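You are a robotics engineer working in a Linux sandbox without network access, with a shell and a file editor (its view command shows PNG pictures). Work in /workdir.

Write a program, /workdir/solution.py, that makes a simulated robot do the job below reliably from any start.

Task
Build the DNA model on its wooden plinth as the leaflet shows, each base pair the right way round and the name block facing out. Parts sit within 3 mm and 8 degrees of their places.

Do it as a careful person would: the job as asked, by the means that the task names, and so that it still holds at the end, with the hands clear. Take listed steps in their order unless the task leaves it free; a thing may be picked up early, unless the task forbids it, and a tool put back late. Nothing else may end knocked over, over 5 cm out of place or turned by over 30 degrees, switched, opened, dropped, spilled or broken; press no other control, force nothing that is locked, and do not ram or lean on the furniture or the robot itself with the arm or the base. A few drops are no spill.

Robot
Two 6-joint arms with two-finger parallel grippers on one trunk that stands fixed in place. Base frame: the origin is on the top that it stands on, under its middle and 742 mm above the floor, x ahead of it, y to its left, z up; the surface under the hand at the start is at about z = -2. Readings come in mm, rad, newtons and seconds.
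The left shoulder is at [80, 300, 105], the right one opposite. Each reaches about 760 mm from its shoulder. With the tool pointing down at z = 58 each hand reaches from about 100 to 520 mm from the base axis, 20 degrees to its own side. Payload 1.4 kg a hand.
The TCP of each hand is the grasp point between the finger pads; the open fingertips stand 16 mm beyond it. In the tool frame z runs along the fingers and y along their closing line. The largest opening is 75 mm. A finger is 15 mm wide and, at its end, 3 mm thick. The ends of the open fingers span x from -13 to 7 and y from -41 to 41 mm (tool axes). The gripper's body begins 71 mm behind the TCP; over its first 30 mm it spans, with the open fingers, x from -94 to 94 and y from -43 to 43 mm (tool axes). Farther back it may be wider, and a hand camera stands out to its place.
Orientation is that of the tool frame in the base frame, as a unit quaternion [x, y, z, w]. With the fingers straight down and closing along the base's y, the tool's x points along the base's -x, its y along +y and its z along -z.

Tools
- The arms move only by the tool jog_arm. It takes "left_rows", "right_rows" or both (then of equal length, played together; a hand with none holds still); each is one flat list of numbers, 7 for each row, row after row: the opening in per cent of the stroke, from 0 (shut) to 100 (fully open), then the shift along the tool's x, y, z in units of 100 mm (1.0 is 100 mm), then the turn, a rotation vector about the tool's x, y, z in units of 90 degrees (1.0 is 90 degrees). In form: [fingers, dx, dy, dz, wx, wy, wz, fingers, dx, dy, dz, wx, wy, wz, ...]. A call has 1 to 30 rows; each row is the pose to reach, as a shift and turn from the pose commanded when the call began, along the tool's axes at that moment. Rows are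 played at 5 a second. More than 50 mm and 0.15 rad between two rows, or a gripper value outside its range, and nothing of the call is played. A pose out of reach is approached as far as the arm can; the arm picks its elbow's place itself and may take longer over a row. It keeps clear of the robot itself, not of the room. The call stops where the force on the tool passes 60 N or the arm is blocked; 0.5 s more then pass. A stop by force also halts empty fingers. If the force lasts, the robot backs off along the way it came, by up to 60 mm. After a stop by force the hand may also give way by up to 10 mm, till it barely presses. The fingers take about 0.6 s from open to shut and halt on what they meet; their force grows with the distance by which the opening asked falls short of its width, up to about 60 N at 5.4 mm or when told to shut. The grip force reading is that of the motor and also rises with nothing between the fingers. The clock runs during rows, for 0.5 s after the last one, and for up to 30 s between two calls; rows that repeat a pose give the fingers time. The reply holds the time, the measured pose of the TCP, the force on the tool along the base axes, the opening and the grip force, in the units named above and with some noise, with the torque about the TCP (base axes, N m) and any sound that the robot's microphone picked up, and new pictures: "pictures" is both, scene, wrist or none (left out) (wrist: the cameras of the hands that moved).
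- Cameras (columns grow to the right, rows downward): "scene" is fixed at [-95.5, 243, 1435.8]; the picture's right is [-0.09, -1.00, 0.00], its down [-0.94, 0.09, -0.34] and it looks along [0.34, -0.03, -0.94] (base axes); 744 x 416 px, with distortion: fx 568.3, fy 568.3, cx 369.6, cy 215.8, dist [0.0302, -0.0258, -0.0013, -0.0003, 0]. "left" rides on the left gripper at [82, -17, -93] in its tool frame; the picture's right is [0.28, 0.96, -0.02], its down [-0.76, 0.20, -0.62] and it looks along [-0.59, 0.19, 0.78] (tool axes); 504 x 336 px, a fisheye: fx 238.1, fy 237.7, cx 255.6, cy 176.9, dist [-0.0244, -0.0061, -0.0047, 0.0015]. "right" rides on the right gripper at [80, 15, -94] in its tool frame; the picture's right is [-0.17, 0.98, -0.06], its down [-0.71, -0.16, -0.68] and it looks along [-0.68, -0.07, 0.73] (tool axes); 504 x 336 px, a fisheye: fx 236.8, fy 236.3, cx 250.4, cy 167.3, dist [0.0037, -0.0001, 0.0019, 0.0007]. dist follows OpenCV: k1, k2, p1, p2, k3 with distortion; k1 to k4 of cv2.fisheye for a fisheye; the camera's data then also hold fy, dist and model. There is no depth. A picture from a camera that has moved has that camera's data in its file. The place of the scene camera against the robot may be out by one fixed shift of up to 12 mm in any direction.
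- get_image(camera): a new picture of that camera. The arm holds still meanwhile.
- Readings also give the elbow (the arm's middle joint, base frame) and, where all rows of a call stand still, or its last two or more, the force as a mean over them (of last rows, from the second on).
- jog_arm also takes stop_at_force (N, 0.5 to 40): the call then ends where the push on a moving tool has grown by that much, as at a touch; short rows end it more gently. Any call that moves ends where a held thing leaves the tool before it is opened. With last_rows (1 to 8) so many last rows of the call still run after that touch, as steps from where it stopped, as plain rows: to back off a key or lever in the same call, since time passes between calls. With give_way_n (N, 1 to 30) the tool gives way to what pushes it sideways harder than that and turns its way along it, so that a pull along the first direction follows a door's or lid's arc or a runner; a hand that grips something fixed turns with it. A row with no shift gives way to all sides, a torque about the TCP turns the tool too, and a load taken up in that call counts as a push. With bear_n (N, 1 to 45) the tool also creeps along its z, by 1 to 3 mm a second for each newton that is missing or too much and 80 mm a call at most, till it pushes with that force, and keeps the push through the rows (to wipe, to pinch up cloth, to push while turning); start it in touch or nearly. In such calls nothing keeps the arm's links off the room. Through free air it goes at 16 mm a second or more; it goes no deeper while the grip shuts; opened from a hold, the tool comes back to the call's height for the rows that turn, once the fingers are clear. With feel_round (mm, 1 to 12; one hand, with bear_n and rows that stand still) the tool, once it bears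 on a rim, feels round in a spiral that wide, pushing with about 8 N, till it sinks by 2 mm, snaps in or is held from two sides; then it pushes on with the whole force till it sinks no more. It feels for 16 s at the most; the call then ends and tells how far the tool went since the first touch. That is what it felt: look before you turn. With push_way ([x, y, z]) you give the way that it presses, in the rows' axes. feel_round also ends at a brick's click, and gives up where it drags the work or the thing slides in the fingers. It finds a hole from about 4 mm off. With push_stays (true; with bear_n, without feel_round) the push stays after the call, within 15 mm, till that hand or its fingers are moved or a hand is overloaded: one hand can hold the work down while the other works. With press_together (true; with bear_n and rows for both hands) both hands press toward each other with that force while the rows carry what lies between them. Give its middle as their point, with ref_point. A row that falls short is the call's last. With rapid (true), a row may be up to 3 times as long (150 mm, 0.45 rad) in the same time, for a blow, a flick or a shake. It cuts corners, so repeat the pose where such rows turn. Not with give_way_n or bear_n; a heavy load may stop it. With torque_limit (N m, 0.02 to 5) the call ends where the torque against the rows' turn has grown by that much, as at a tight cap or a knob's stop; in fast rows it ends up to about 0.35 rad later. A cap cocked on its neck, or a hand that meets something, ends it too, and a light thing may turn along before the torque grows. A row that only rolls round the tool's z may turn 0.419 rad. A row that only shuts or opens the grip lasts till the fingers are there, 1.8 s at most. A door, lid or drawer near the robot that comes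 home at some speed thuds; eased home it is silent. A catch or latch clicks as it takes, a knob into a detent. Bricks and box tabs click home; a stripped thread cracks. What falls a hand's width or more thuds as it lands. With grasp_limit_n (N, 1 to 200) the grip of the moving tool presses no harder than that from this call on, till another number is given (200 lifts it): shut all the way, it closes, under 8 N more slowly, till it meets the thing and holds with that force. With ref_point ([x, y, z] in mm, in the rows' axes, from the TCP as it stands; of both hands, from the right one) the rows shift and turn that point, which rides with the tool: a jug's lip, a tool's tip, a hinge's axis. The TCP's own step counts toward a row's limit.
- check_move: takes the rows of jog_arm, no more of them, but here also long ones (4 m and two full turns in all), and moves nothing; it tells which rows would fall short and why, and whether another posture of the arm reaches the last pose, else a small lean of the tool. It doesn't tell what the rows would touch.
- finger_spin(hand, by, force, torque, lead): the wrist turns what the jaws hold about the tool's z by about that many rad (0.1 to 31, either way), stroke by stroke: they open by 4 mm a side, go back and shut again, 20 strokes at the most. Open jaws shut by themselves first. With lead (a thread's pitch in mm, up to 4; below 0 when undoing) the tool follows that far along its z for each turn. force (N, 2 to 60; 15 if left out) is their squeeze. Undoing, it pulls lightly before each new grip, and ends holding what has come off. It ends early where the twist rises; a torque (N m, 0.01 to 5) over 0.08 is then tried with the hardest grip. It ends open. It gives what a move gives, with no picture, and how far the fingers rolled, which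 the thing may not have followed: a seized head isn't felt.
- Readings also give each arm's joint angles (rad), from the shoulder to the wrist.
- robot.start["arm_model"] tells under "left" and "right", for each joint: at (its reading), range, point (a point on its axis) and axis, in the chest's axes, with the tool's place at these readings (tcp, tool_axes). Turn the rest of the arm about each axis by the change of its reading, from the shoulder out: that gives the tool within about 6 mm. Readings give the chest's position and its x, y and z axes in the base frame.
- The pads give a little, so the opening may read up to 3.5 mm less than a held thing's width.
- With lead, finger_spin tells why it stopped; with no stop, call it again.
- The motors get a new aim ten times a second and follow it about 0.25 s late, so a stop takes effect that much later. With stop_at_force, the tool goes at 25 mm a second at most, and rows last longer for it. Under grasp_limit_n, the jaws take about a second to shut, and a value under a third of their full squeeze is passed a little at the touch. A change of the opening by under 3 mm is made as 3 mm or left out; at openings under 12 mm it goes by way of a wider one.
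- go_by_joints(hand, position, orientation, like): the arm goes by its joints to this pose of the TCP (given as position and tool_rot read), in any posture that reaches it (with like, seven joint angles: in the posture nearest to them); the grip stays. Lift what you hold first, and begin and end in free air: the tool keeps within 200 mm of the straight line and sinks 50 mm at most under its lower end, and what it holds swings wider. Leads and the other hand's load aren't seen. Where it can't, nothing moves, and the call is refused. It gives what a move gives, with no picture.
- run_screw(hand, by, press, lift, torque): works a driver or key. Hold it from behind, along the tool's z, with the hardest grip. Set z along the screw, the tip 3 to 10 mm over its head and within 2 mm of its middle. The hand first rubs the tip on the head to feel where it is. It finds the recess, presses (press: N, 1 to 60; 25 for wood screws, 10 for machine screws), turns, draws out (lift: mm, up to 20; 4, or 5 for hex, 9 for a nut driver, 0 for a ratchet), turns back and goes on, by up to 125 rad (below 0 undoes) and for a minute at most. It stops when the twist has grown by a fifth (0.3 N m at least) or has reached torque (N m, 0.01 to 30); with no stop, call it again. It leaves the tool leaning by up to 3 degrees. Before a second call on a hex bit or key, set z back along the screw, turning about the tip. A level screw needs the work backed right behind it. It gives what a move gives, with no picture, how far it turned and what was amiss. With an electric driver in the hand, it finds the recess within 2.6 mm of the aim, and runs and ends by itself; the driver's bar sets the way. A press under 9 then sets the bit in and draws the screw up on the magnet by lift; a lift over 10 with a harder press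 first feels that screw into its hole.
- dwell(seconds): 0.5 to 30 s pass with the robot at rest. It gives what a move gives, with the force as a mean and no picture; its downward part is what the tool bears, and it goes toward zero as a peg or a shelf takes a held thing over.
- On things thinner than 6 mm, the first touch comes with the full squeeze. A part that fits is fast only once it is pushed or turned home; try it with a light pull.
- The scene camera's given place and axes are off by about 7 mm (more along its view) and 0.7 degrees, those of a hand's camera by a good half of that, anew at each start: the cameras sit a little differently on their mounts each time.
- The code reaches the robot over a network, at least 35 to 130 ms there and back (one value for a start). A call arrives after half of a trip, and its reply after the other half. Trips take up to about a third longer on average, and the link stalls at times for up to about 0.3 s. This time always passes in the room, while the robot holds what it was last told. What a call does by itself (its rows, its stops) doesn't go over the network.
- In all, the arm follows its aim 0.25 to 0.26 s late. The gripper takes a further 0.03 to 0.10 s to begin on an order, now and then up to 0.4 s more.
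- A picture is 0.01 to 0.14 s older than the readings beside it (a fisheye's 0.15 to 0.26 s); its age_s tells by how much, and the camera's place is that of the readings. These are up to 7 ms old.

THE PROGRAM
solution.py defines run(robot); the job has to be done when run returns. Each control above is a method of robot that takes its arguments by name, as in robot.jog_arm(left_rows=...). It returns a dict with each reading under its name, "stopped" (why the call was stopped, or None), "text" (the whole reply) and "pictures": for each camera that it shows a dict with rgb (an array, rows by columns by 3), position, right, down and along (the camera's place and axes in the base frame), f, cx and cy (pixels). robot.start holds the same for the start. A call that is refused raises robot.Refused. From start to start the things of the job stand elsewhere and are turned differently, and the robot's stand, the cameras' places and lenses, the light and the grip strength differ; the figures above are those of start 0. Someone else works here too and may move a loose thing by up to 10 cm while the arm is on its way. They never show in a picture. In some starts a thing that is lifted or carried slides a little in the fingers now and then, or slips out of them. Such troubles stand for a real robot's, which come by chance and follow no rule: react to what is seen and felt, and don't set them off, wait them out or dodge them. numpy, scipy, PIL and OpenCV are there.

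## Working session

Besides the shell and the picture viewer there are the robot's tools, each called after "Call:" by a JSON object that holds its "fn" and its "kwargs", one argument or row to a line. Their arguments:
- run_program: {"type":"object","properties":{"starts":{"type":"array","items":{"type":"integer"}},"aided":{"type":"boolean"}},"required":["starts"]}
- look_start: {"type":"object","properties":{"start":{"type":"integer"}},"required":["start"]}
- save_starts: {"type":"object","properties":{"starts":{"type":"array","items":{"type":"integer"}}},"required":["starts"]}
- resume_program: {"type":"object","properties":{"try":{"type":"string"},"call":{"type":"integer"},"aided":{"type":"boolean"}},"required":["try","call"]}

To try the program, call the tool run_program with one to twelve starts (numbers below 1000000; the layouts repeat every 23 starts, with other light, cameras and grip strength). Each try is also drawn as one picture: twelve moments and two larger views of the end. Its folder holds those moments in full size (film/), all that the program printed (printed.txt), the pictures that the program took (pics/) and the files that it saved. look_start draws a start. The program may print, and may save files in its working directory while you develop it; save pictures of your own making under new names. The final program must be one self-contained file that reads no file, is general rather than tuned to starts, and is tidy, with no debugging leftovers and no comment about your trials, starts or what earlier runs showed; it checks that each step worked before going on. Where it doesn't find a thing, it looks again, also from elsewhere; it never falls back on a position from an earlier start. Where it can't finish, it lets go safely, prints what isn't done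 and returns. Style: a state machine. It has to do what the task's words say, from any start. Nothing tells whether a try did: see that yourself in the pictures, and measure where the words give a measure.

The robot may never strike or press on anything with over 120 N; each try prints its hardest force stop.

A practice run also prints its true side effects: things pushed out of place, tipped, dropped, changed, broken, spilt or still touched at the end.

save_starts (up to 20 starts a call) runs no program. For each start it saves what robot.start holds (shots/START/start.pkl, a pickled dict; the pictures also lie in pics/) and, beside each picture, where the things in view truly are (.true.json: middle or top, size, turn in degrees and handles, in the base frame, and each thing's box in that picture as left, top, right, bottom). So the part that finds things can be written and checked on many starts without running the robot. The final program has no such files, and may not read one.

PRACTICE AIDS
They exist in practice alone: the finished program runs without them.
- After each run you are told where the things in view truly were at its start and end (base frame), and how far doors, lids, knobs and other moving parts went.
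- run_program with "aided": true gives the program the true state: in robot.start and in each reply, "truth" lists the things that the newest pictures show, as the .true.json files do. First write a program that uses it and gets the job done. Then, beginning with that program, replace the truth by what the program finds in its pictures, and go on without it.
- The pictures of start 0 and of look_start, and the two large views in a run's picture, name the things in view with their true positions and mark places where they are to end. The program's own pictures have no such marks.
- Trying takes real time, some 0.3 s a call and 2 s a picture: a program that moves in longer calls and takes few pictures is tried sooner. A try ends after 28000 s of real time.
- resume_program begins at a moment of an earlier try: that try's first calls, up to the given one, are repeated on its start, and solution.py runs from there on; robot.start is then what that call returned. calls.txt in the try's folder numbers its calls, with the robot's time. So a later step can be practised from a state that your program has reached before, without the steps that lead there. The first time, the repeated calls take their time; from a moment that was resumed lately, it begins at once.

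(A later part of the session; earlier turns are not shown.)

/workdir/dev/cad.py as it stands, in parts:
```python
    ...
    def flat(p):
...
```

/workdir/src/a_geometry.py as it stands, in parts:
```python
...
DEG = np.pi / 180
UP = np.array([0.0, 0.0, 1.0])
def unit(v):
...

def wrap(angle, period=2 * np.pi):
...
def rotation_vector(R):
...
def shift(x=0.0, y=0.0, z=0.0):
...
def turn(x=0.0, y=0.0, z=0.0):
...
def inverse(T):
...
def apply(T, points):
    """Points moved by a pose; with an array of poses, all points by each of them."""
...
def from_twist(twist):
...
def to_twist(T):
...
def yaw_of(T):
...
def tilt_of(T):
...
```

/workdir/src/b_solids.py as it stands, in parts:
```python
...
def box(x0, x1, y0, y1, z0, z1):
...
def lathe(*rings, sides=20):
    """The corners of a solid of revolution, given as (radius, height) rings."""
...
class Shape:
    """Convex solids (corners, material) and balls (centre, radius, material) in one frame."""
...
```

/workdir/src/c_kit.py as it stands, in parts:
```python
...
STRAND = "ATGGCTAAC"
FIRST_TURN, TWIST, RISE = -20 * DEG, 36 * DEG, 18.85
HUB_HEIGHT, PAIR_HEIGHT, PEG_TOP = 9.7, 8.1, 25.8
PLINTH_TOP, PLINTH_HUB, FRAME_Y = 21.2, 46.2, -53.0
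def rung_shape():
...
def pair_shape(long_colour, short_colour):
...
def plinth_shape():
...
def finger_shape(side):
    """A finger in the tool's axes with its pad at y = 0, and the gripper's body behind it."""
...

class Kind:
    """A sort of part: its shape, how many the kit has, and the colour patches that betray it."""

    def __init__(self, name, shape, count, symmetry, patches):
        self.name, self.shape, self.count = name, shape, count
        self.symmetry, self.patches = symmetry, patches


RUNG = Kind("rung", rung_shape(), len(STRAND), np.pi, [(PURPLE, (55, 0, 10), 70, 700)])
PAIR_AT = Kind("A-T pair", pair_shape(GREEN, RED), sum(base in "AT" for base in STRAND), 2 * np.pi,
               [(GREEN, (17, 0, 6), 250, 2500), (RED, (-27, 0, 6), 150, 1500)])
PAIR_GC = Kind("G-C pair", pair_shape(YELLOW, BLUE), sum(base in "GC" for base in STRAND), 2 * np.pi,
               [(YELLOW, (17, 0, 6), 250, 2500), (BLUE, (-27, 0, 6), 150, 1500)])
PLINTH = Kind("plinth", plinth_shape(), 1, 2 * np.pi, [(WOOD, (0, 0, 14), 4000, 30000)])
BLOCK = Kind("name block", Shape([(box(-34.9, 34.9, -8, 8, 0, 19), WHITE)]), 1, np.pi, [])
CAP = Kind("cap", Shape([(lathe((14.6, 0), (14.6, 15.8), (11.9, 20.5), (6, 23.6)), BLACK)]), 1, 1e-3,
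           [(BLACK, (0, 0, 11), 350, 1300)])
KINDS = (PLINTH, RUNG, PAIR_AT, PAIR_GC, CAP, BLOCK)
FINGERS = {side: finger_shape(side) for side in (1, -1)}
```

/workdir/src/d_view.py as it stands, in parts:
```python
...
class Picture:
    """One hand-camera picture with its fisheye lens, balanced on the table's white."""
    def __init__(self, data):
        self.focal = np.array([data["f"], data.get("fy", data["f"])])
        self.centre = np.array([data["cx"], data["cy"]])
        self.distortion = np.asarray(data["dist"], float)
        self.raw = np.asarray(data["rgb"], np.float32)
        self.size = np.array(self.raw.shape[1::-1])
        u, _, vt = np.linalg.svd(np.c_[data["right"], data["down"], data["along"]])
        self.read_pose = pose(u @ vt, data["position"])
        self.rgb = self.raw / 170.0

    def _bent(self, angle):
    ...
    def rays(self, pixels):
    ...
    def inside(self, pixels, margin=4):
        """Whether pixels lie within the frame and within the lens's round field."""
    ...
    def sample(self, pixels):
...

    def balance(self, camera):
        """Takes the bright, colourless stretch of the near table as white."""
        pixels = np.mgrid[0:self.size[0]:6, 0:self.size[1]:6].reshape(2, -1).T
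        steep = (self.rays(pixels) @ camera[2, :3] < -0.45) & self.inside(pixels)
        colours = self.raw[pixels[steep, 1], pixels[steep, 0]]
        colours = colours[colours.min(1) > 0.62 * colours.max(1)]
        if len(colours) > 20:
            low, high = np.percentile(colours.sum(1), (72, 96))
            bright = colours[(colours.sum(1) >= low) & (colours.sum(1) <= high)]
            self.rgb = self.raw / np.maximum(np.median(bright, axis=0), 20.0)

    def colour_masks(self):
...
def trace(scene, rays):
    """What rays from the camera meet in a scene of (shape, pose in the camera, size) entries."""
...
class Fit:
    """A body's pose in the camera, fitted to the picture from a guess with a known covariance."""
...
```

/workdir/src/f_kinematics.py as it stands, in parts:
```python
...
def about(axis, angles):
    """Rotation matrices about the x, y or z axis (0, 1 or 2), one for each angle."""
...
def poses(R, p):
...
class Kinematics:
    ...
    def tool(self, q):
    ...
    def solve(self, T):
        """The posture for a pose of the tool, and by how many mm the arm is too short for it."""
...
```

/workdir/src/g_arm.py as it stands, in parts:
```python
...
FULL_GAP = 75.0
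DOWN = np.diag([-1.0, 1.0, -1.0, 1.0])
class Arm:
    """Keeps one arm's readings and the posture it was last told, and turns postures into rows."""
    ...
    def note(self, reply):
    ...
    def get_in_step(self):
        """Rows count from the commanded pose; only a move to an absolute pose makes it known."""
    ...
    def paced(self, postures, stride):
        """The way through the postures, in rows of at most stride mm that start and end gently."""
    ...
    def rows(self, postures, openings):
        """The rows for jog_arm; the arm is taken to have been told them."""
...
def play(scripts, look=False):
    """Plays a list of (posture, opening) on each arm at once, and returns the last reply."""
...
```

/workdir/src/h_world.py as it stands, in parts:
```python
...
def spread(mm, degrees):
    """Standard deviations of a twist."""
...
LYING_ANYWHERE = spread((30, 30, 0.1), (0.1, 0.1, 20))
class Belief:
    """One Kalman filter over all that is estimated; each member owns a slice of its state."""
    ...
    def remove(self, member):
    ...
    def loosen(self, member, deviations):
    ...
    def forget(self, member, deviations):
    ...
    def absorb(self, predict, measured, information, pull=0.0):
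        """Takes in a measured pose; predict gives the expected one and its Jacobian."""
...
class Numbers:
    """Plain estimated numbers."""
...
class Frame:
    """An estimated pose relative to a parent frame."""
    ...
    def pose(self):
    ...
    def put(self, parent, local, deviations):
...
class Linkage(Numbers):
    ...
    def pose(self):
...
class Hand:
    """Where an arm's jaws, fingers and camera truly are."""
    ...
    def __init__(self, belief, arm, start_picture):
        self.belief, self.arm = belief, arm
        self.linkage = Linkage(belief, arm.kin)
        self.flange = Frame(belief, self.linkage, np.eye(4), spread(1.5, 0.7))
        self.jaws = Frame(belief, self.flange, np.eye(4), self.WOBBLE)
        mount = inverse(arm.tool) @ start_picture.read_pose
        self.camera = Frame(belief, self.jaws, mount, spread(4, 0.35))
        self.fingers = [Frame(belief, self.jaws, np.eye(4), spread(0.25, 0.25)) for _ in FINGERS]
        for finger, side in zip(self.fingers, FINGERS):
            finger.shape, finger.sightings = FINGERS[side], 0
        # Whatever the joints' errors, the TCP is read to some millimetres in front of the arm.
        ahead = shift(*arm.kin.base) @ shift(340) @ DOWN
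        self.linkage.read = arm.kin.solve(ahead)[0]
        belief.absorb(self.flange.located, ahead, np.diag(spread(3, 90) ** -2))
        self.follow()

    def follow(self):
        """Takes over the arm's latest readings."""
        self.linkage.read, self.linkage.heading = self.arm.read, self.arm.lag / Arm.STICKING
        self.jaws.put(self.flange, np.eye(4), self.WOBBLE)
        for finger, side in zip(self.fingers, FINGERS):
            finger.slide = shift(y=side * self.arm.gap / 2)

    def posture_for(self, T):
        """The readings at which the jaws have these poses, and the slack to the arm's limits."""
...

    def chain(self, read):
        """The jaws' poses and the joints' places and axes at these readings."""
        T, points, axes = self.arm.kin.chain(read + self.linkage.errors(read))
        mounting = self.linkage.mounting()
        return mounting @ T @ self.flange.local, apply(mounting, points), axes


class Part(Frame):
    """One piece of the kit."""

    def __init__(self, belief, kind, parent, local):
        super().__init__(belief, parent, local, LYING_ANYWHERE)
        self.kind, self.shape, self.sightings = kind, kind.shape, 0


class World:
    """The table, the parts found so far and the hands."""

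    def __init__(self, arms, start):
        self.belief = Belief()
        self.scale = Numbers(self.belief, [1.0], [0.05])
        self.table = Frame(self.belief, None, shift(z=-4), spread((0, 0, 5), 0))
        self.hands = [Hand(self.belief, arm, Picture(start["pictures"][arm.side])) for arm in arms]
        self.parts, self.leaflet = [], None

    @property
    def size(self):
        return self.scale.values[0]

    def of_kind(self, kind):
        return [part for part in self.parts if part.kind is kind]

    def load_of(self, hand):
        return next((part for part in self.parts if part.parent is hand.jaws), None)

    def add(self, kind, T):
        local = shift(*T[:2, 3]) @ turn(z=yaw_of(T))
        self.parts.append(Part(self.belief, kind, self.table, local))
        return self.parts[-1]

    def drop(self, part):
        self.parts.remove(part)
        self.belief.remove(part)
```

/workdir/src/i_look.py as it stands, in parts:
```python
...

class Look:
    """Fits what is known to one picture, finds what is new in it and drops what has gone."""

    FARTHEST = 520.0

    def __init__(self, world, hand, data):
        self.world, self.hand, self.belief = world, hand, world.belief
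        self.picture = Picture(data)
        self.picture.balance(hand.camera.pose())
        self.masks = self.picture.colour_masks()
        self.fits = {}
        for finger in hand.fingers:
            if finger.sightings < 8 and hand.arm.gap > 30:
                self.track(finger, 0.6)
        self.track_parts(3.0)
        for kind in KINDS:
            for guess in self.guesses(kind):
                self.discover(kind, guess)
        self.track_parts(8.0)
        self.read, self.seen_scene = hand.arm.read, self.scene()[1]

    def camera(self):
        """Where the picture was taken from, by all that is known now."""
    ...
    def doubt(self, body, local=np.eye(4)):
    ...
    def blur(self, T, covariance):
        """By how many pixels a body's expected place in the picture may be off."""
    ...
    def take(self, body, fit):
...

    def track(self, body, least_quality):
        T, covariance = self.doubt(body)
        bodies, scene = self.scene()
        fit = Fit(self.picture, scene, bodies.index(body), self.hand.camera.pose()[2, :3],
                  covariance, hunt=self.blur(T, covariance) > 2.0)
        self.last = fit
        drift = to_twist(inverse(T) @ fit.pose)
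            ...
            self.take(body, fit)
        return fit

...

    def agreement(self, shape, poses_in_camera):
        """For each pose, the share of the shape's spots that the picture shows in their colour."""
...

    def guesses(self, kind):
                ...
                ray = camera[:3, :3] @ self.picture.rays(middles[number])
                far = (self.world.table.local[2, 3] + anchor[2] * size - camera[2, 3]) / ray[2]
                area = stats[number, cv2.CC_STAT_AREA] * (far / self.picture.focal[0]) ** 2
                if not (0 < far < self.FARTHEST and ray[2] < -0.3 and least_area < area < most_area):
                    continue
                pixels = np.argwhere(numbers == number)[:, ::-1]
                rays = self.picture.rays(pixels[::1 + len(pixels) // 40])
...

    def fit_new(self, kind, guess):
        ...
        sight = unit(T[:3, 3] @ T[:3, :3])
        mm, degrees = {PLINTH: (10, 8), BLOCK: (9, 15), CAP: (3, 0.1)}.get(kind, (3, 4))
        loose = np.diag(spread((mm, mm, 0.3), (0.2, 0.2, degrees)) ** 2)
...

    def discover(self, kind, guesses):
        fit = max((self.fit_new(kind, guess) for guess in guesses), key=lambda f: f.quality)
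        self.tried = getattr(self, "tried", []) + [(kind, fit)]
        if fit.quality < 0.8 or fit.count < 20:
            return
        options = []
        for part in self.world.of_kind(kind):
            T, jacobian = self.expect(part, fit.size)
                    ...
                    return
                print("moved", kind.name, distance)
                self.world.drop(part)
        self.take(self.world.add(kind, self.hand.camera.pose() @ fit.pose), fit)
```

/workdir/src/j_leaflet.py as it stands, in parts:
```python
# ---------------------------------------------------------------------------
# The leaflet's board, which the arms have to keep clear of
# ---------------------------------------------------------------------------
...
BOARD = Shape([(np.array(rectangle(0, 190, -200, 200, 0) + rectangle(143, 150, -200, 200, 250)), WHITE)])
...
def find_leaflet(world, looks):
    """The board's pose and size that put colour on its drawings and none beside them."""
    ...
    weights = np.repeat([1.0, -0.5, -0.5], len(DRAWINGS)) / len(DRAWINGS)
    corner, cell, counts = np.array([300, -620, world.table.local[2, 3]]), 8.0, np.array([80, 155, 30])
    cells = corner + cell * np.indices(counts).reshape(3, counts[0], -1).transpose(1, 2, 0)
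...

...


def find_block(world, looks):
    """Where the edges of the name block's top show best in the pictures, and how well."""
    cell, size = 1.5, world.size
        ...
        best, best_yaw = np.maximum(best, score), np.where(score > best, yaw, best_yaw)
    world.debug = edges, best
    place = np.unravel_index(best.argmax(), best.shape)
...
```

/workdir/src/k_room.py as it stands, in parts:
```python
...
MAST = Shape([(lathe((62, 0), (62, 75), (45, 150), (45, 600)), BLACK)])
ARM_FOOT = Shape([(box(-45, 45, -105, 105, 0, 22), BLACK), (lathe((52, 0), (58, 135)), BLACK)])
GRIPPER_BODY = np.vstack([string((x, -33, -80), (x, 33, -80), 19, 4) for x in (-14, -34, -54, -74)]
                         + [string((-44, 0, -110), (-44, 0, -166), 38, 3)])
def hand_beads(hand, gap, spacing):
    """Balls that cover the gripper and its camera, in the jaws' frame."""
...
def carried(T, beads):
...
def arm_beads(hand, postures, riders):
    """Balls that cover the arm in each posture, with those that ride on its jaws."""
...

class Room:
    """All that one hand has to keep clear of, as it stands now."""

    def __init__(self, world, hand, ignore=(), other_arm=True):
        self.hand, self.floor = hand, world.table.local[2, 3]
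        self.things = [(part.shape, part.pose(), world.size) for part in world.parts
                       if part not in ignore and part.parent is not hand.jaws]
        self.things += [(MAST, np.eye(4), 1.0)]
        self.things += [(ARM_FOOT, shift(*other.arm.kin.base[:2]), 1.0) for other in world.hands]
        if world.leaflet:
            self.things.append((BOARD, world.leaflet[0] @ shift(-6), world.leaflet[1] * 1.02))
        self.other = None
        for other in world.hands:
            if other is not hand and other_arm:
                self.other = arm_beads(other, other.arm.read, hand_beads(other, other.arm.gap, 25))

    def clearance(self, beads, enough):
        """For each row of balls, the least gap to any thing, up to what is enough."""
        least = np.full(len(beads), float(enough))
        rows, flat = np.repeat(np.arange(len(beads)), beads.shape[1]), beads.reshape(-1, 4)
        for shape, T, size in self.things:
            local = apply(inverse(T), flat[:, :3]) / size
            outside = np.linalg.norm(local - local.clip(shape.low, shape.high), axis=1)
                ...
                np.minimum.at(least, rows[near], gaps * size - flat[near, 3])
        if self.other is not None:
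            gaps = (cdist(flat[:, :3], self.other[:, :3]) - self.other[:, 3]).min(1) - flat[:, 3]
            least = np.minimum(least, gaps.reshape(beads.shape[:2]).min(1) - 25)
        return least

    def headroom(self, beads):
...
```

View /workdir/view/a.png

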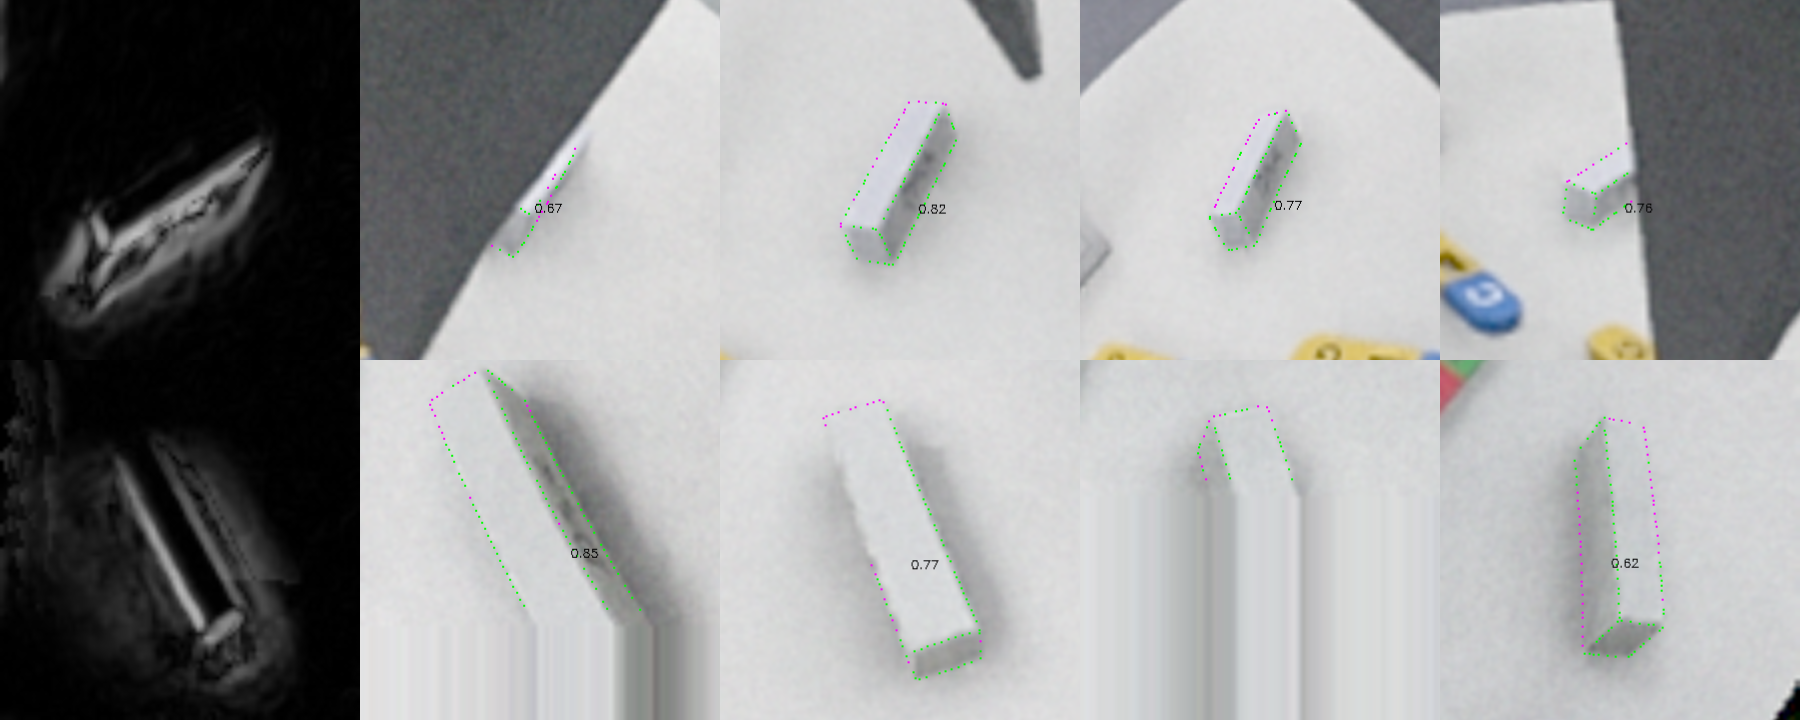

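```bash
cd /workdir && python - <<'EOF'
s=open('src/c_kit.py').read()
a=s.index('class Kind:'); 
s=s[:a]+'''class Kind:
    """A sort of part.

    symmetry: the turn about its z after which it looks the same.
    patches: (material, middle, least and most area) of the colour patches that betray it.
    grips: for each turn of the jaws about its z, in degrees, its width between them.
    tip_height: how far the fingertips stay above its foot.
    """

    def __init__(self, name, shape, symmetry, patches, grips=None, tip_height=0.0):
        self.name, self.shape, self.symmetry, self.patches = name, shape, symmetry, patches
        self.grips, self.tip_height = grips, tip_height


def pair_kind(name, long_colour, short_colour):
    patches = [(long_colour, (17, 0, 6), 250, 2500), (short_colour, (-27, 0, 6), 150, 1500)]
    return Kind(name, pair_shape(long_colour, short_colour), 2 * np.pi, patches, {0: 21.6, 180: 21.6}, 1.7)


RUNG = Kind("rung", rung_shape(), np.pi, [(PURPLE, (55, 0, 10), 70, 700)],
            {0: 10, 90: 16, 180: 10, 270: 16}, HUB_HEIGHT + 2.5)
PAIR_AT, PAIR_GC = pair_kind("A-T pair", GREEN, RED), pair_kind("G-C pair", YELLOW, BLUE)
PLINTH = Kind("plinth", plinth_shape(), 2 * np.pi, [(WOOD, (0, 0, 14), 4000, 30000)])
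BLOCK = Kind("name block", Shape([(box(-34.9, 34.9, -8, 8, 0, 19.4), WHITE)]), np.pi, [],
             {0: 16, 180: 16}, 9.0)
CAP = Kind("cap", Shape([(lathe((14.6, 0), (14.6, 15.8), (11.9, 20.5), (6, 23.6)), BLACK)]), 1e-3,
           [(BLACK, (0, 0, 11), 350, 1300)], dict.fromkeys(range(0, 360, 45), 29.2), 4.0)
KINDS = (PLINTH, RUNG, PAIR_AT, PAIR_GC, CAP, BLOCK)
FINGERS = {side: finger_shape(side) for side in (1, -1)}


class Step:
    """One part to add: its place on the plinth, and from what height above that it is guided."""

    def __init__(self, name, kind, place, entry, under=None):
        self.name, self.kind, self.place, self.entry, self.under = name, kind, place, entry, under
        self.part = None


def leaflet_steps(strand):
    steps, rung = [Step("name block", BLOCK, shift(0, FRAME_Y, PLINTH_TOP), 5.5)], None
    place = shift(z=PLINTH_HUB) @ turn(z=FIRST_TURN)
    for layer, base in enumerate(strand, 1):
        rung = Step("rung %d" % layer, RUNG, place, PEG_TOP - RISE, rung)
        way_round = turn(z=0 if base in "AG" else np.pi)
        steps += [rung, Step("base pair %d" % layer, PAIR_AT if base in "AT" else PAIR_GC,
                             place @ shift(z=HUB_HEIGHT) @ way_round, PEG_TOP - HUB_HEIGHT, rung)]
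        place = place @ shift(z=RISE) @ turn(z=TWIST)
    return steps + [Step("cap", CAP, place, PEG_TOP - RISE, rung)]


'''
open('src/c_kit.py','w').write(s)

s=open('src/h_world.py').read()
s=s.replace('''    def chain(self, read):
        """The jaws' poses''','''    def reach(self, places, grips):
        """Postures for gripping things at these places, and how far they must lean to be in reach."""
        places, grips = (T[..., None, :, :] for T in np.broadcast_arrays(places, grips))
        leans = np.array(sorted(np.r_[-10:-4:2, -4:6:0.5, 6:26:2], key=abs)) * DEG
        swing = about(2, self.arm.kin.solve(places @ grips)[0][..., 0])
        R = swing @ about(1, -leans) @ swing.swapaxes(-1, -2) @ places[..., :3, :3]
        postures, slack = self.posture_for(poses(R, places[..., :3, 3]) @ grips)
        first = np.minimum(slack, 0.03).argmax(-1)
        postures = np.take_along_axis(postures, first[..., None, None], -2)[..., 0, :]
        return postures, np.where(slack.max(-1) >= 0.03, np.abs(leans[first]), np.inf)

    def chain(self, read):
        """The jaws' poses''')
s=s.replace('''        belief.absorb(self.flange.located, ahead, np.diag(spread(3, 90) ** -2))
''','''        belief.absorb(self.flange.located, ahead, np.diag(spread(3, 90) ** -2))
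        self.rest = self.overview(np.sign(arm.kin.base[1]) * 50, 170, 160, 4)
        self.bound_for, self.white = None, np.full(3, 170.0)
''')
s=s.replace('''    def follow(self):''','''    def overview(self, bearing, radius, height, lean):
        """A posture that holds the hand high over the table; the angles are in degrees."""
        kin = self.arm.kin
        T = shift(*kin.base[:2]) @ turn(z=bearing * DEG) @ shift(radius, 0, height) @ turn(y=-lean * DEG)
        return kin.solve(T @ DOWN)[0].clip(kin.low + 0.04, kin.high - 0.04)

    def follow(self):''')
a=s.index('class Part(Frame):')
s=s[:a]+'''class Part(Frame):
    """One piece of the kit."""

    def __init__(self, belief, kind, parent, local):
        super().__init__(belief, parent, local, LYING_ANYWHERE)
        self.kind, self.shape, self.sightings, self.relays = kind, kind.shape, 0, 0
        self.built_in, self.front_known = False, kind is not BLOCK


class World:
    """The table, the parts found so far and the hands."""

    def __init__(self, arms, start):
        self.belief = Belief()
        self.scale = Numbers(self.belief, [1.0], [0.05])
        self.table = Frame(self.belief, None, shift(z=-4), spread((0, 0, 5), 0))
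        self.hands = [Hand(self.belief, arm, Picture(start["pictures"][arm.side])) for arm in arms]
        self.parts, self.leaflet, self.handled = [], None, None
        self.on_table = [(0.0, 0.0)]
        cells = np.mgrid[30:720:30, -840:841:30].reshape(2, -1).T
        self.cells = cells[self.is_open(cells)]
        self.curiosity = np.ones(len(self.cells))

    @property
    def size(self):
        return self.scale.values[0]

    @property
    def floor(self):
        return self.table.local[2, 3]

    @property
    def plinth(self):
        return next(iter(self.loose(PLINTH)), None)

    def loose(self, kind):
        return [part for part in self.parts if part.kind is kind and not part.built_in]

    def load_of(self, hand):
        return next((part for part in self.parts if part.parent is hand.jaws), None)

    def is_open(self, places):
        """Whether a part could lie at these places (x, y): near an arm, but not in its foot."""
        reach = cdist(places, [hand.arm.kin.base[:2] for hand in self.hands]).min(1)
        return (reach > 85) & (reach < 720) & (np.linalg.norm(places, axis=1) > 80)

    def add(self, kind, T):
        local = shift(*T[:2, 3]) @ turn(z=yaw_of(T))
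        self.on_table += list(apply(local, kind.shape.beads(40)[:, :3])[:, :2])
        if kind is PLINTH and self.plinth:
            self.plinth.put(self.table, local, LYING_ANYWHERE)
            return self.plinth
        self.parts.append(Part(self.belief, kind, self.table, local))
        return self.parts[-1]

    def lose(self, part):
        """Forgets a part that is not where it was; it is most likely near there."""
        self.curiosity += 5 * np.exp(-((self.cells - part.pose()[:2, 3]) ** 2).sum(1) / 130 ** 2)
        self.parts.remove(part)
        self.belief.remove(part)
        if part is self.handled:
            self.handled = None


'''
open('src/h_world.py','w').write(s)

s=open('src/d_view.py').read()
s=s.replace('''    def balance(self, camera):
        """Takes the bright, colourless stretch of the near table as white."""''','''    def balance(self, camera, white):
        """Takes the bright, colourless stretch of the near table as white, if it shows."""''')
s=s.replace('''            self.rgb = self.raw / np.maximum(np.median(bright, axis=0), 20.0)
''','''            white = np.maximum(np.median(bright, axis=0), 20.0)
        self.rgb = self.raw / white.astype(np.float32)
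        return white
''').replace('''        self.rgb = self.raw / 170.0
''','''        self.rgb = None
''')
open('src/d_view.py','w').write(s)

s=open('src/i_look.py').read()
s=s.replace("self.picture.balance(hand.camera.pose())","hand.white = self.picture.balance(hand.camera.pose(), hand.white)")
s=s.replace('''        self.fits = {}
''','''        self.fits, self.misfits = {}, {}
''')
s=s.replace('''        self.track_parts(8.0)
''','''        self.track_parts(8.0)
        for part in [part for part in self.misfits if part in world.parts and self.is_gone(part)]:
            world.lose(part)
''')
s=s.replace('''                self.track(finger, 0.6)
''','''                self.track(finger)
''')
a=s.index("    def track(self, body"); b=s.index("    def agreement")
s=s[:a]+'''    def track(self, body):
        T, covariance = self.doubt(body)
        bodies, scene = self.scene()
        setting = self.picture, scene, bodies.index(body), self.hand.camera.pose()[2, :3]
        fit = Fit(*setting, covariance, hunt=self.blur(T, covariance) > 2.0)
        least = 0.7 if body.parent is self.world.table and body.kind.patches else 0.55
        if body is self.world.handled:
            slid = Fit(*setting, covariance + np.diag(SLID ** 2), hunt=True)
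            if slid.quality > max(fit.quality + 0.06, least):
                self.belief.loosen(body, SLID)
                fit, covariance = slid, covariance + np.diag(SLID ** 2)
        drift = to_twist(inverse(T) @ fit.pose)
        if fit.quality >= least and drift @ np.linalg.solve(covariance, drift) < 40:
            self.take(body, fit)
        else:
            self.misfits[body] = fit

    def track_parts(self, most_blur):
        eye = self.hand.camera.pose()[:3, 3]
        for part in sorted(self.world.parts, key=lambda p: np.linalg.norm(p.pose()[:3, 3] - eye)):
            T, covariance = self.doubt(part)
            if (part not in self.fits and np.linalg.norm(T[:3, 3]) < self.FARTHEST
                    and self.picture.inside(self.picture.pixels(T[:3, 3]), -20)
                    and (part is self.world.handled or self.blur(T, covariance) < most_blur)):
                self.track(part)

    def is_gone(self, part):
        """Whether bare table shows where a loose part should be."""
        if part in self.fits or part.parent is not self.world.table or part.kind is PLINTH:
            return False
        if part.kind is BLOCK:
            return self.misfits[part].count > 110 and self.misfits[part].quality < 0.35
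        bodies, scene = self.scene()
        seen = apply(scene[bodies.index(part)][1], part.shape.spots * self.world.size)
        pixels = self.picture.pixels(seen)
        shown = self.picture.inside(pixels) & (trace(scene, unit(seen))[1] == bodies.index(part))
        column, row = pixels[shown].round().astype(int).T
        return shown.mean() > 0.5 and self.masks[TABLE][row, column].mean() > 0.65

'''+s[b:]
s=s.replace('''    FARTHEST = 520.0
''','''    FARTHEST = 520.0
''').replace('''

class Look:''','''
SLID = spread(3, 5)


class Look:''')
s=s.replace("self.world.table.local[2, 3]","self.world.floor")
s=s.replace('''least_area < area < most_area):
''','''least_area < area < most_area
                        and self.world.is_open([(camera[:3, 3] + far * ray)[:2]])[0]):
''')
s=s.replace("{PLINTH: (10, 8), BLOCK: (9, 15), CAP: (3, 0.1)}","{PLINTH: (10, 8), CAP: (3, 0.1)}")
s=s.replace('''        self.tried = getattr(self, "tried", []) + [(kind, fit)]
''','').replace('''                print("moved", kind.name, distance)
                self.world.drop(part)''','''                if kind is not PLINTH:
                    self.world.lose(part)''').replace("for part in self.world.of_kind(kind):","for part in self.world.loose(kind):")
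open('src/i_look.py','w').write(s)

s=open('src/j_leaflet.py').read()
s=s.replace("world.table.local[2, 3]","world.floor").replace("# The leaflet's board, which the arms have to keep clear of","# What takes several pictures to find: the leaflet's board and the pale name block")
s=s.replace('''def find_block(world, looks):
    """Where the edges of the name block's top show best in the pictures, and how well."""''','''def block_guesses(world, looks):
    """The places where edges like those of the name block's top show best, and how well."""''')
a=s.index("    world.debug")
s=s[:a]+'''    best *= world.is_open(cells[..., :2].reshape(-1, 2)).reshape(best.shape)
    for _ in range(6):
        peak = np.unravel_index(best.argmax(), best.shape)
        yield shift(*cells[peak][:2], world.floor) @ turn(z=best_yaw[peak]), best[peak]
        best[np.linalg.norm(cells - cells[peak], axis=2) < 14] = 0.0


def find_block(world, looks, ruled_out):
    """The name block's pose, or None."""
    found, best = None, 0.035
    loose = np.diag(spread((1.5, 1.5, 0.5), (0.2, 0.2, 2)) ** 2)
    for guess, score in block_guesses(world, looks):
        if any(np.linalg.norm(guess[:2, 3] - place) < 8 for place in ruled_out):
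            continue
        fits = [Fit(look.picture, [(BLOCK.shape, inverse(look.camera()) @ guess, world.size), *look.seen_scene],
                    0, look.camera()[2, :3], loose) for look in looks]
        score *= sum((fit.quality - 0.4) * fit.count for fit in fits) / (30 + sum(fit.count for fit in fits))
        DEBUG("block guess", guess[:2, 3], score)
        if score > best:
            found, best = guess, score
    return found


def lettering(look, block):
    """The long side (-1 or 1) that the block turns to the camera, and how dark its middle is."""
    T = inverse(look.hand.camera.pose()) @ block.pose()
    side = np.sign(inverse(T)[1, 3])
    x, z = np.meshgrid(np.arange(-31, 32.0), np.arange(8, 15.0))
    face = np.stack([x, np.full(x.shape, side * BLOCK.shape.high[1]), z], -1) * look.world.size
    shade = look.picture.sample(look.picture.pixels(apply(T, face))).mean(2)
    return side, 1 - shade[np.abs(x) < 13].mean() / shade[np.abs(x) > 21].mean()


'''
open('src/j_leaflet.py','w').write(s)

s=open('src/k_room.py').read()
a=s.index('class Room:'); b=s.index('    def clearance')
s=s[:a]+'''class Room:
    """All that one hand has to keep clear of."""

    def __init__(self, world, hand, ignore=None, other_at_rest=False, model_built=False):
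        self.hand, self.floor = hand, world.floor
        self.things = [(part.shape, part.pose(), world.size) for part in world.parts
                       if part is not ignore and part.parent is not hand.jaws]
        self.things += [(MAST, np.eye(4), 1.0)]
        self.things += [(ARM_FOOT, shift(*each.arm.kin.base[:2]), 1.0) for each in world.hands]
        if world.leaflet:
            self.things.append((BOARD, world.leaflet[0] @ shift(-10), world.leaflet[1]))
        if model_built and world.plinth:
            self.things.append((WHOLE_HELIX, world.plinth.pose(), world.size))
        other = next(each for each in world.hands if each is not hand)
        self.other = arm_beads(other, other.rest if other_at_rest else other.arm.read,
                               hand_beads(other, other.arm.gap, 40))

'''+s[b:]
s=s.replace('''        if self.other is not None:
            gaps = (cdist(flat[:, :3], self.other[:, :3]) - self.other[:, 3]).min(1) - flat[:, 3]
            least = np.minimum(least, gaps.reshape(beads.shape[:2]).min(1) - 25)
        return least
''','''        gaps = (cdist(flat[:, :3], self.other[:, :3]) - self.other[:, 3]).min(1) - flat[:, 3]
        return np.minimum(least, gaps.reshape(beads.shape[:2]).min(1) - 25)
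''')
s=s.replace('''        for shape, T, size in self.things:
''','''        low, high = (flat[:, :3] - flat[:, 3:]).min(0), (flat[:, :3] + flat[:, 3:]).max(0)
        for shape, T, size in self.things:
            if np.linalg.norm(T[:3, 3] - T[:3, 3].clip(low, high)) > shape.reach * size + enough:
                continue
''')
s=s.replace('''GRIPPER_BODY =''','''WHOLE_HELIX = Shape([(lathe((66, PLINTH_HUB), (66, 235)), PURPLE)])
GRIPPER_BODY =''')
open('src/k_room.py','w').write(s)
EOF
cat > src/l_plan.py <<'EOF'
# ---------------------------------------------------------------------------
# Choosing the part, the hand and the grip
# ---------------------------------------------------------------------------

LEANS = np.arange(-45, 46, 5) * DEG
JAW_PLAY = 13.0
PICK_HOVER, SEAT_HOVER = 34.0, 18.0


def grips_of(kind, size):
    """The jaws' poses on a part, for each of its turns and each lean about the closing line."""
    turns = about(2, np.array(list(kind.grips))[:, None] * DEG)
    grips = poses(turns @ DOWN[:3, :3] @ about(1, LEANS), np.zeros(3)) @ shift(z=-12)
    lowest = apply(grips, FINGERS[1].corners[:8])[..., 2].min(-1)
    grips[..., 2, 3] += kind.tip_height * size - lowest
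    return grips


def sized(T, size):
    return pose(T, T[:3, 3] * size)


def seat_of(world, step):
    """Where a step's part has to go, on the model as it truly stands."""
    if step.under is None:
        return world.plinth.pose() @ sized(step.place, world.size)
    return step.under.part.pose() @ sized(inverse(step.under.place) @ step.place, world.size)


class Move:
    """A hand takes a part with a grip, to a step's seat or else to a spot on the table."""

    def __init__(self, hand, part, grip, width, twin_turn, step=None, spot=None):
        self.hand, self.part, self.grip, self.width = hand, part, grip, width
        self.twin_turn, self.step, self.spot = twin_turn, step, spot
        self.attempts = 0


class Planner:
    """Weighs the ways to get on with a step. Costs are arrays over a part's grips."""

    RELAY_COST = 5.0

    def __init__(self, world):
        self.world = world

    def costs(self, hand, kind, place, rise, hover, **room):
        """What it costs to have the open jaws on a part at a place, from rise up to hover above it."""
        size, room = self.world.size, Room(self.world, hand, other_at_rest=True, **room)
        places = np.array([shift(z=z) @ place for z in (2.0, rise, hover)])[:, None, None]
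        postures, leans = hand.reach(places, grips_of(kind, size))
        costs = (leans[1] / (2 * DEG)) ** 2 + (leans[2] / (15 * DEG)) ** 2 + (LEANS / (35 * DEG)) ** 2
        costs += 0.2 * postures[1, ..., 5] ** 2 + 2 * (1.1 - postures[1, ..., 2]).clip(0)
        costs[leans[:2].max(0) > 10 * DEG] = np.inf
        for row, width in enumerate(kind.grips.values()):
            able = np.flatnonzero(costs[row] < np.inf)
            if len(able):
                beads = arm_beads(hand, postures[::2, row, able].reshape(-1, 6),
                                  hand_beads(hand, width * size + JAW_PLAY, 7))
                beads[..., 3] += 5 * (beads[..., 3] > 0)
                gap = room.clearance(beads, 7).reshape(2, -1).min(0)
                blocked = (gap < 1.5) | (room.headroom(beads[:len(able)]) < 1.0)
                costs[row, able] += np.where(blocked, np.inf, (7 - gap) / 3)
        return costs

    def pick_costs(self, hand, part, place=None, **room):
        place = part.pose() if place is None else place
        return self.costs(hand, part.kind, place, 0.0, PICK_HOVER, ignore=part, **room)

    @staticmethod
    def twins(kind):
        """By how many of its grips' turns a part may be turned without it mattering."""
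        turns = np.array(list(kind.grips)) * DEG
        return [0] if kind is BLOCK else np.flatnonzero(np.abs(wrap(turns, kind.symmetry)) < 0.01)

    def join(self, hand, part, pick, put, **goal):
        """The cost and the move for the best grip, given the costs at its two ends."""
        kind, twins = part.kind, self.twins(part.kind)
        costs = np.array([pick + np.roll(put, twin, axis=0) for twin in twins])
        twin, row, lean = np.unravel_index(costs.argmin(), costs.shape)
        width = list(kind.grips.values())[row] * self.world.size
        return costs.min(), Move(hand, part, grips_of(kind, self.world.size)[row, lean], width,
                                 list(kind.grips)[twins[twin]] * DEG, **goal)

    def hemmed_in(self):
        """The loose parts that no hand could take once the helix stands."""
        world = self.world
        return [part for part in world.parts if part.parent is world.table and part.kind.grips
                and not any(self.pick_costs(hand, part, model_built=True).min() < 6 for hand in world.hands)]

    def spots(self, part, hands):
        """Free poses for a part on the table, the best for these hands first."""
        world = self.world
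        edges = ConvexHull(world.on_table).equations
        places = np.mgrid[120:560:20, -700:701:20].reshape(2, -1).T
        reach = cdist(places, [hand.arm.kin.base[:2] for hand in hands])
        fit = (((places @ edges[:, :2].T + edges[:, 2]).max(1) < -10) & (np.abs(reach - 350) < 190).all(1)
               & (np.linalg.norm(places - world.plinth.pose()[:2, 3], axis=1) > 140))
        places, yaws = np.c_[places[fit], np.full(fit.sum(), world.floor)], np.arange(0, 360, 30) * DEG
        spots = poses(about(2, yaws), places[:, None]).reshape(-1, 4, 4)
        beads = np.vstack([part.shape.beads(14) * world.size, (0, 0, 8, 22)])
        gap = Room(world, hands[0], part, other_at_rest=True).clearance(carried(spots, beads), 25)
        costs = np.repeat((((reach[fit] - 350) / 100) ** 2).sum(1), len(yaws)) - gap / 5
        costs += np.linalg.norm(spots[:, :3, 3] - part.pose()[:3, 3], axis=1) / 300
        costs += np.random.default_rng(part.relays).exponential(1.5, len(costs))
        return [spots[k] for k in np.argsort(costs) if gap[k] > 8]

    def relay(self, part, picks, seats):
        """The best move to a spot from which the part can be taken on; picks and seats are by hand."""
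        options = [(np.inf, None)]
        routes = sorted(((picks[a].min() + seats[b].min(), a, b) for a in picks for b in seats),
                        key=lambda route: route[0])
        for least, first, second in routes:
            if least + 1 >= min(option[0] for option in options):
                break
            for count, spot in enumerate(self.spots(part, (first, second))[:120]):
                onward = self.pick_costs(second, part, spot, model_built=True)
                cost, move = self.join(first, part, picks[first], self.pick_costs(first, part, spot), spot=spot)
                options.append((cost + self.join(second, part, onward, seats[second])[0], move))
                if min(option[0] for option in options) < least + 0.5 + count / 6:
                    break
        return min(options, key=lambda option: option[0])

    def clear_away(self, part):
        picks = {hand: self.pick_costs(hand, part) for hand in self.world.hands}
        return self.relay(part, picks, {hand: np.zeros_like(picks[hand]) for hand in picks})[1]

    def supply(self, step, parts):
        """The best move of one of the parts to the step's seat, or toward it; or None."""
        world, seat = self.world, seat_of(self.world, step)
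        entry = step.entry * world.size
        seats = {hand: self.costs(hand, step.kind, seat, entry - 2, entry + SEAT_HOVER) for hand in world.hands}
        picks = {part: {hand: self.pick_costs(hand, part) for hand in world.hands} for part in parts}
        for part, hand in itertools.product(parts, world.hands):
            picks[part][hand] += np.linalg.norm((part.pose() - seat)[:2, 3]) / 300 + 2 / part.sightings
        best = min((self.join(hand, part, picks[part][hand], seats[hand], step=step)
                    for part in parts for hand in world.hands), key=lambda option: option[0])
        ideal = min(costs.min() for costs in seats.values())
        for part in sorted(parts, key=lambda part: min(costs.min() for costs in picks[part].values())):
            surcharge = self.RELAY_COST * (1 + 3 * part.relays)
            if ideal + min(costs.min() for costs in picks[part].values()) + surcharge + 2 < best[0]:
                cost, move = self.relay(part, picks[part], seats)
                if cost + surcharge < best[0]:
                    DEBUG("relay cost", cost, "direct", best[0], "ideal", ideal)
                    return move
        DEBUG("direct cost", best[0], "ideal", ideal)
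        return best[1] if best[0] < np.inf else None


EOF
cat > src/m_skills.py <<'EOF'
# ---------------------------------------------------------------------------
# Moving and looking
# ---------------------------------------------------------------------------


class Setback(Exception):
    """A step did not work out; the state machine decides how to go on."""


def straight(A, B, step):
    """Poses from A to B, at most step mm or half as many degrees apart."""
    twist = to_twist(inverse(A) @ B)
    count = int(max(np.linalg.norm(twist[:3]), 2 * np.linalg.norm(twist[3:]) / DEG) / step) + 1
    return [A @ from_twist(twist * k / count) for k in range(1, count + 1)]


class Body:
    """The robot's two arms and eyes, working on the shared picture of the world."""

    def __init__(self, robot):
        self.world = World([Arm(robot, side) for side in ("left", "right")], robot.start)
        self.hands, self.chance = self.world.hands, np.random.default_rng(0)
        self.looks = [Look(self.world, hand, robot.start["pictures"][hand.arm.side]) for hand in self.hands]

    def sees(self, part):
        return part in self.looks[-1].fits

    def perform(self, scripts, look=False):
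        rest = 1 if look else 0
        reply = play({hand.arm: script + script[-1:] * rest for hand, script in scripts.items()}, look)
        for hand in scripts:
            hand.follow()
        if reply["stopped"]:
            raise Setback("the arm was stopped: " + reply["stopped"])
        for hand in scripts if look else ():
            if self.world.handled:
                self.world.belief.loosen(self.world.handled, spread(0.3, 0.3))
            self.looks = self.looks[-15:] + [Look(self.world, hand, reply["pictures"][hand.arm.side])]

    def riders(self, hand, gap):
        beads, load = hand_beads(hand, gap, 12), self.world.load_of(hand)
        if load:
            beads = np.vstack([beads, carried(load.local, load.shape.beads(12) * self.world.size)])
        return beads

    def route(self, hand, posture, opening):
        arm = hand.arm
        if not arm.in_step:
            arm.get_in_step()
            hand.follow()
        goal = posture.clip(arm.kin.low + 0.03, arm.kin.high - 0.03)
        return Room(self.world, hand).route(goal, self.riders(hand, max(opening, arm.gap)))

    def travel(self, hand, posture, opening=None, look=False):
        """Goes to a posture through free air."""
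        opening = hand.arm.opening if opening is None else opening
        way = self.route(hand, posture, opening)
        if way is None:
            raise Setback("there is no clear way for the %s arm" % hand.arm.side)
        stride = 28 if self.world.load_of(hand) else 38
        self.perform({hand: [(each, opening) for each in hand.arm.paced(way, stride)]}, look)

    def make_way_for(self, hand):
        """Sends every other hand to rest."""
        for other in self.hands:
            if other is not hand and np.abs(other.arm.aim - other.rest).max() > 0.05:
                self.travel(other, other.rest)

    def glide(self, hand, targets, grip, step, look=False, touching=False):
        """Takes a gripped frame straight through poses, making up for each joint's dead travel.

        In free air the way starts where the hand is. In touch it starts where the hand was bound
        for, so that the push does not build up from call to call.
        """
        arm = hand.arm
        start = hand.bound_for if touching else hand.jaws.pose()
        way = [start @ inverse(grip)]
        for target in targets:
            way += straight(way[-1], target, step)
        dead = (0.7 * arm.STICKING - hand.linkage.values[6:12]).clip(0)
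        at, aim, heading, script = hand.posture_for(start)[0], arm.aim, arm.lag / arm.STICKING, []
        for posture in hand.reach(np.array(way[1:]), grip)[0]:
            change = posture - at
            moving = (np.abs(change) > 8e-4) | (change * heading > 0.6 * np.abs(change))
            aim = aim + moving * (change + (np.sign(change) - heading) * dead)
            at, heading = at + moving * change, np.where(moving, np.sign(change), heading)
            script.append((aim.clip(arm.kin.low + 0.01, arm.kin.high - 0.01), arm.opening))
        hand.bound_for = hand.chain(at)[0]
        self.perform({hand: script}, look)

    def rise(self, hand, height, look=False):
        tips = shift(z=14)
        self.glide(hand, [shift(z=height) @ hand.jaws.pose() @ tips], inverse(tips), 8, look)

    def set_jaws(self, hand, opening, look=False):
        self.perform({hand: [(hand.arm.aim, opening)] * 3}, look)

    def view_merits(self, hand, cameras, points, normals, distance):
        """For each camera pose and point: how squarely and closely the point would show."""
        picture = Picture(hand.arm.robot.start["pictures"][hand.arm.side])
        sight = points - cameras[:, None, :3, 3]
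        seen, far = sight @ cameras[:, :3, :3], np.linalg.norm(sight, axis=2)
        back = inverse(hand.camera.local)
        fingers = [(FINGERS[side], back @ shift(y=side * FULL_GAP / 2), 1.0) for side in FINGERS]
        grid = np.indices(picture.size // 8).T * 8 + 4
        free = picture.inside(grid, 16) & (trace(fingers, picture.rays(grid.reshape(-1, 2)))[1] < 0).reshape(grid.shape[:2])
        free = cv2.erode(free.astype(np.float32), np.ones((5, 5), np.uint8))
        shown = cv2.remap(free, picture.pixels(seen).astype(np.float32) / 8 - 0.5, None, cv2.INTER_LINEAR)
        squareness = (-1.3 * (sight * normals).sum(2) / far).clip(0, 1)
        return shown * squareness * np.minimum(1.0, distance / far) ** 3

    def view(self, points, normals, weights, distance):
        """Looks at points from where most of their weight shows; returns how well each did."""
        options = []
        for hand in self.hands:
            bearing, radius, z, lean, sideways, roll = self.chance.uniform(
                (-1.5, 130, 60, -0.2, -0.5, -1.4), (1.5, 540, 330, 1.2, 0.5, 1.4), (1500, 6)).T
            R = about(2, bearing) @ about(1, -lean) @ about(0, sideways) @ about(2, roll) @ DOWN[:3, :3]
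            p = np.c_[hand.arm.kin.base[:2] + np.c_[radius * np.cos(bearing), radius * np.sin(bearing)], z]
            postures, slack = hand.posture_for(poses(R, p))
            postures = postures[slack > 0.1]
            room = Room(self.world, hand, other_at_rest=True)
            beads = arm_beads(hand, postures, hand_beads(hand, FULL_GAP, 40))
            postures = postures[np.minimum(room.clearance(beads, 36), room.headroom(beads)) > 35]
            merits = self.view_merits(hand, hand.chain(postures)[0] @ hand.camera.local, points, normals, distance)
            worth = merits @ weights / (20 + np.abs(postures - hand.arm.aim).sum(1))
            options += [(worth[k], hand, postures[k], merits[k]) for k in np.argsort(-worth)[:3]]
        for _, hand, posture, merits in sorted(options, key=lambda option: -option[0]):
            self.make_way_for(hand)
            if self.route(hand, posture, FULL_GAP):
                self.travel(hand, posture, FULL_GAP, look=True)
                return merits
        raise Setback("there is no clear way to a place to look from")


EOF
cat > src/n_machine.py <<'EOF'
# ---------------------------------------------------------------------------
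# The state machine
# ---------------------------------------------------------------------------


class Builder:
    """Each state is a method that does one thing, checks it and returns the next state."""

    MOST_SETBACKS, MOST_SEARCHES = 10, 14

    def __init__(self, robot):
        self.robot, self.body = robot, Body(robot)
        self.world = self.body.world
        self.planner = Planner(self.world)
        self.steps = leaflet_steps(STRAND)
        self.move, self.no_block_at = None, []
        self.setbacks = self.searches = 0

    def run(self):
        state = self.survey
        while state:
            try:
                state = state()
            except (Setback, self.robot.Refused) as trouble:
                print("Setback:", trouble)
                self.setbacks += 1
                state = self.recover if self.setbacks <= self.MOST_SETBACKS else self.finish

    # -- Finding things ------------------------------------------------------

    def survey(self):
        """Both hands look over the table from high up."""
        body, world = self.body, self.world
        for hand in body.hands:
            hand.arm.get_in_step()
        for view in ((35, 300, 200, 16), (-35, 300, 200, 16), (-50, 170, 160, 4), (0, 170, 160, 4),
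                     (50, 170, 160, 4)):
            body.perform({hand: [(posture, FULL_GAP) for posture in hand.arm.paced([hand.overview(*view)], 38)]
                          for hand in body.hands}, look=True)
        world.leaflet = find_leaflet(world, body.looks)
        for look in body.looks:
            world.curiosity *= 1 - 0.7 * body.view_merits(look.hand, look.camera()[None], self.cells(), UP, 330)[0]
        self.look_for_block(body.looks)
        return self.choose

    def cells(self):
        return np.c_[self.world.cells, np.full(len(self.world.cells), self.world.floor)]

    def look_for_block(self, looks):
        place = find_block(self.world, looks, self.no_block_at)
        if place is not None:
            block = self.world.add(BLOCK, place)
            self.world.belief.forget(block, spread((2.5, 2.5, 0.1), (0.1, 0.1, 3)))

    def missing(self):
        """The kinds of which fewer loose parts are known than the open steps need."""
        wanted = [PLINTH] + [step.kind for step in self.steps if not step.part]
        return [kind for kind in KINDS if len(self.world.loose(kind)) < wanted.count(kind)]

    def search(self):
        """One more look at the table, where a missing part is most likely."""
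        self.searches += 1
        self.world.curiosity *= 1 - 0.7 * self.body.view(self.cells(), UP, self.world.curiosity, 330)
        if BLOCK in self.missing():
            self.look_for_block(self.body.looks[-1 - min(self.searches, 3):])
        return self.choose

    def read_lettering(self, block, sides):
        """Looks at one of the block's long sides; returns that side and whether the name is on it."""
        for _ in range(3):
            normals = np.outer(sides, block.pose()[:3, 1])
            self.body.view(block.pose()[:3, 3] + 8 * normals + 10 * UP, normals, np.ones(len(sides)), 190)
            if block not in self.world.parts:
                break
            if self.body.sees(block):
                side, darkness = lettering(self.body.looks[-1], block)
                DEBUG("lettering", side, darkness)
                if abs(darkness - 0.11) > 0.04:
                    return side, darkness > 0.11
        return None, False

    def find_front(self):
        """Finds out which side of the name block bears the name, and makes that its -y side."""
        block = self.world.handled = self.world.loose(BLOCK)[0]
        side, named = self.read_lettering(block, (-1, 1))
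        if side is None:
            self.no_block_at.append(block.pose()[:2, 3])
            self.give_up_on(block)
        if named == (side > 0):
            block.put(block.parent, block.local @ turn(z=np.pi), spread((1, 1, 0.1), (0.1, 0.1, 1)))
        block.front_known = True
        return self.choose

    def give_up_on(self, part):
        if part in self.world.parts:
            self.world.lose(part)
        raise Setback("the %s is not where it was" % part.kind.name)

    # -- Deciding ------------------------------------------------------------

    def choose(self):
        """Decides on the next move toward the first open step of the leaflet."""
        world, planner = self.world, self.planner
        step = next((step for step in self.steps if not step.part), None)
        if step is None:
            return self.inspect
        parts = world.loose(step.kind)
        needed_now = not (parts and world.plinth)
        if self.missing() and self.searches < (self.MOST_SEARCHES if needed_now else 2):
            return self.search
        if needed_now:
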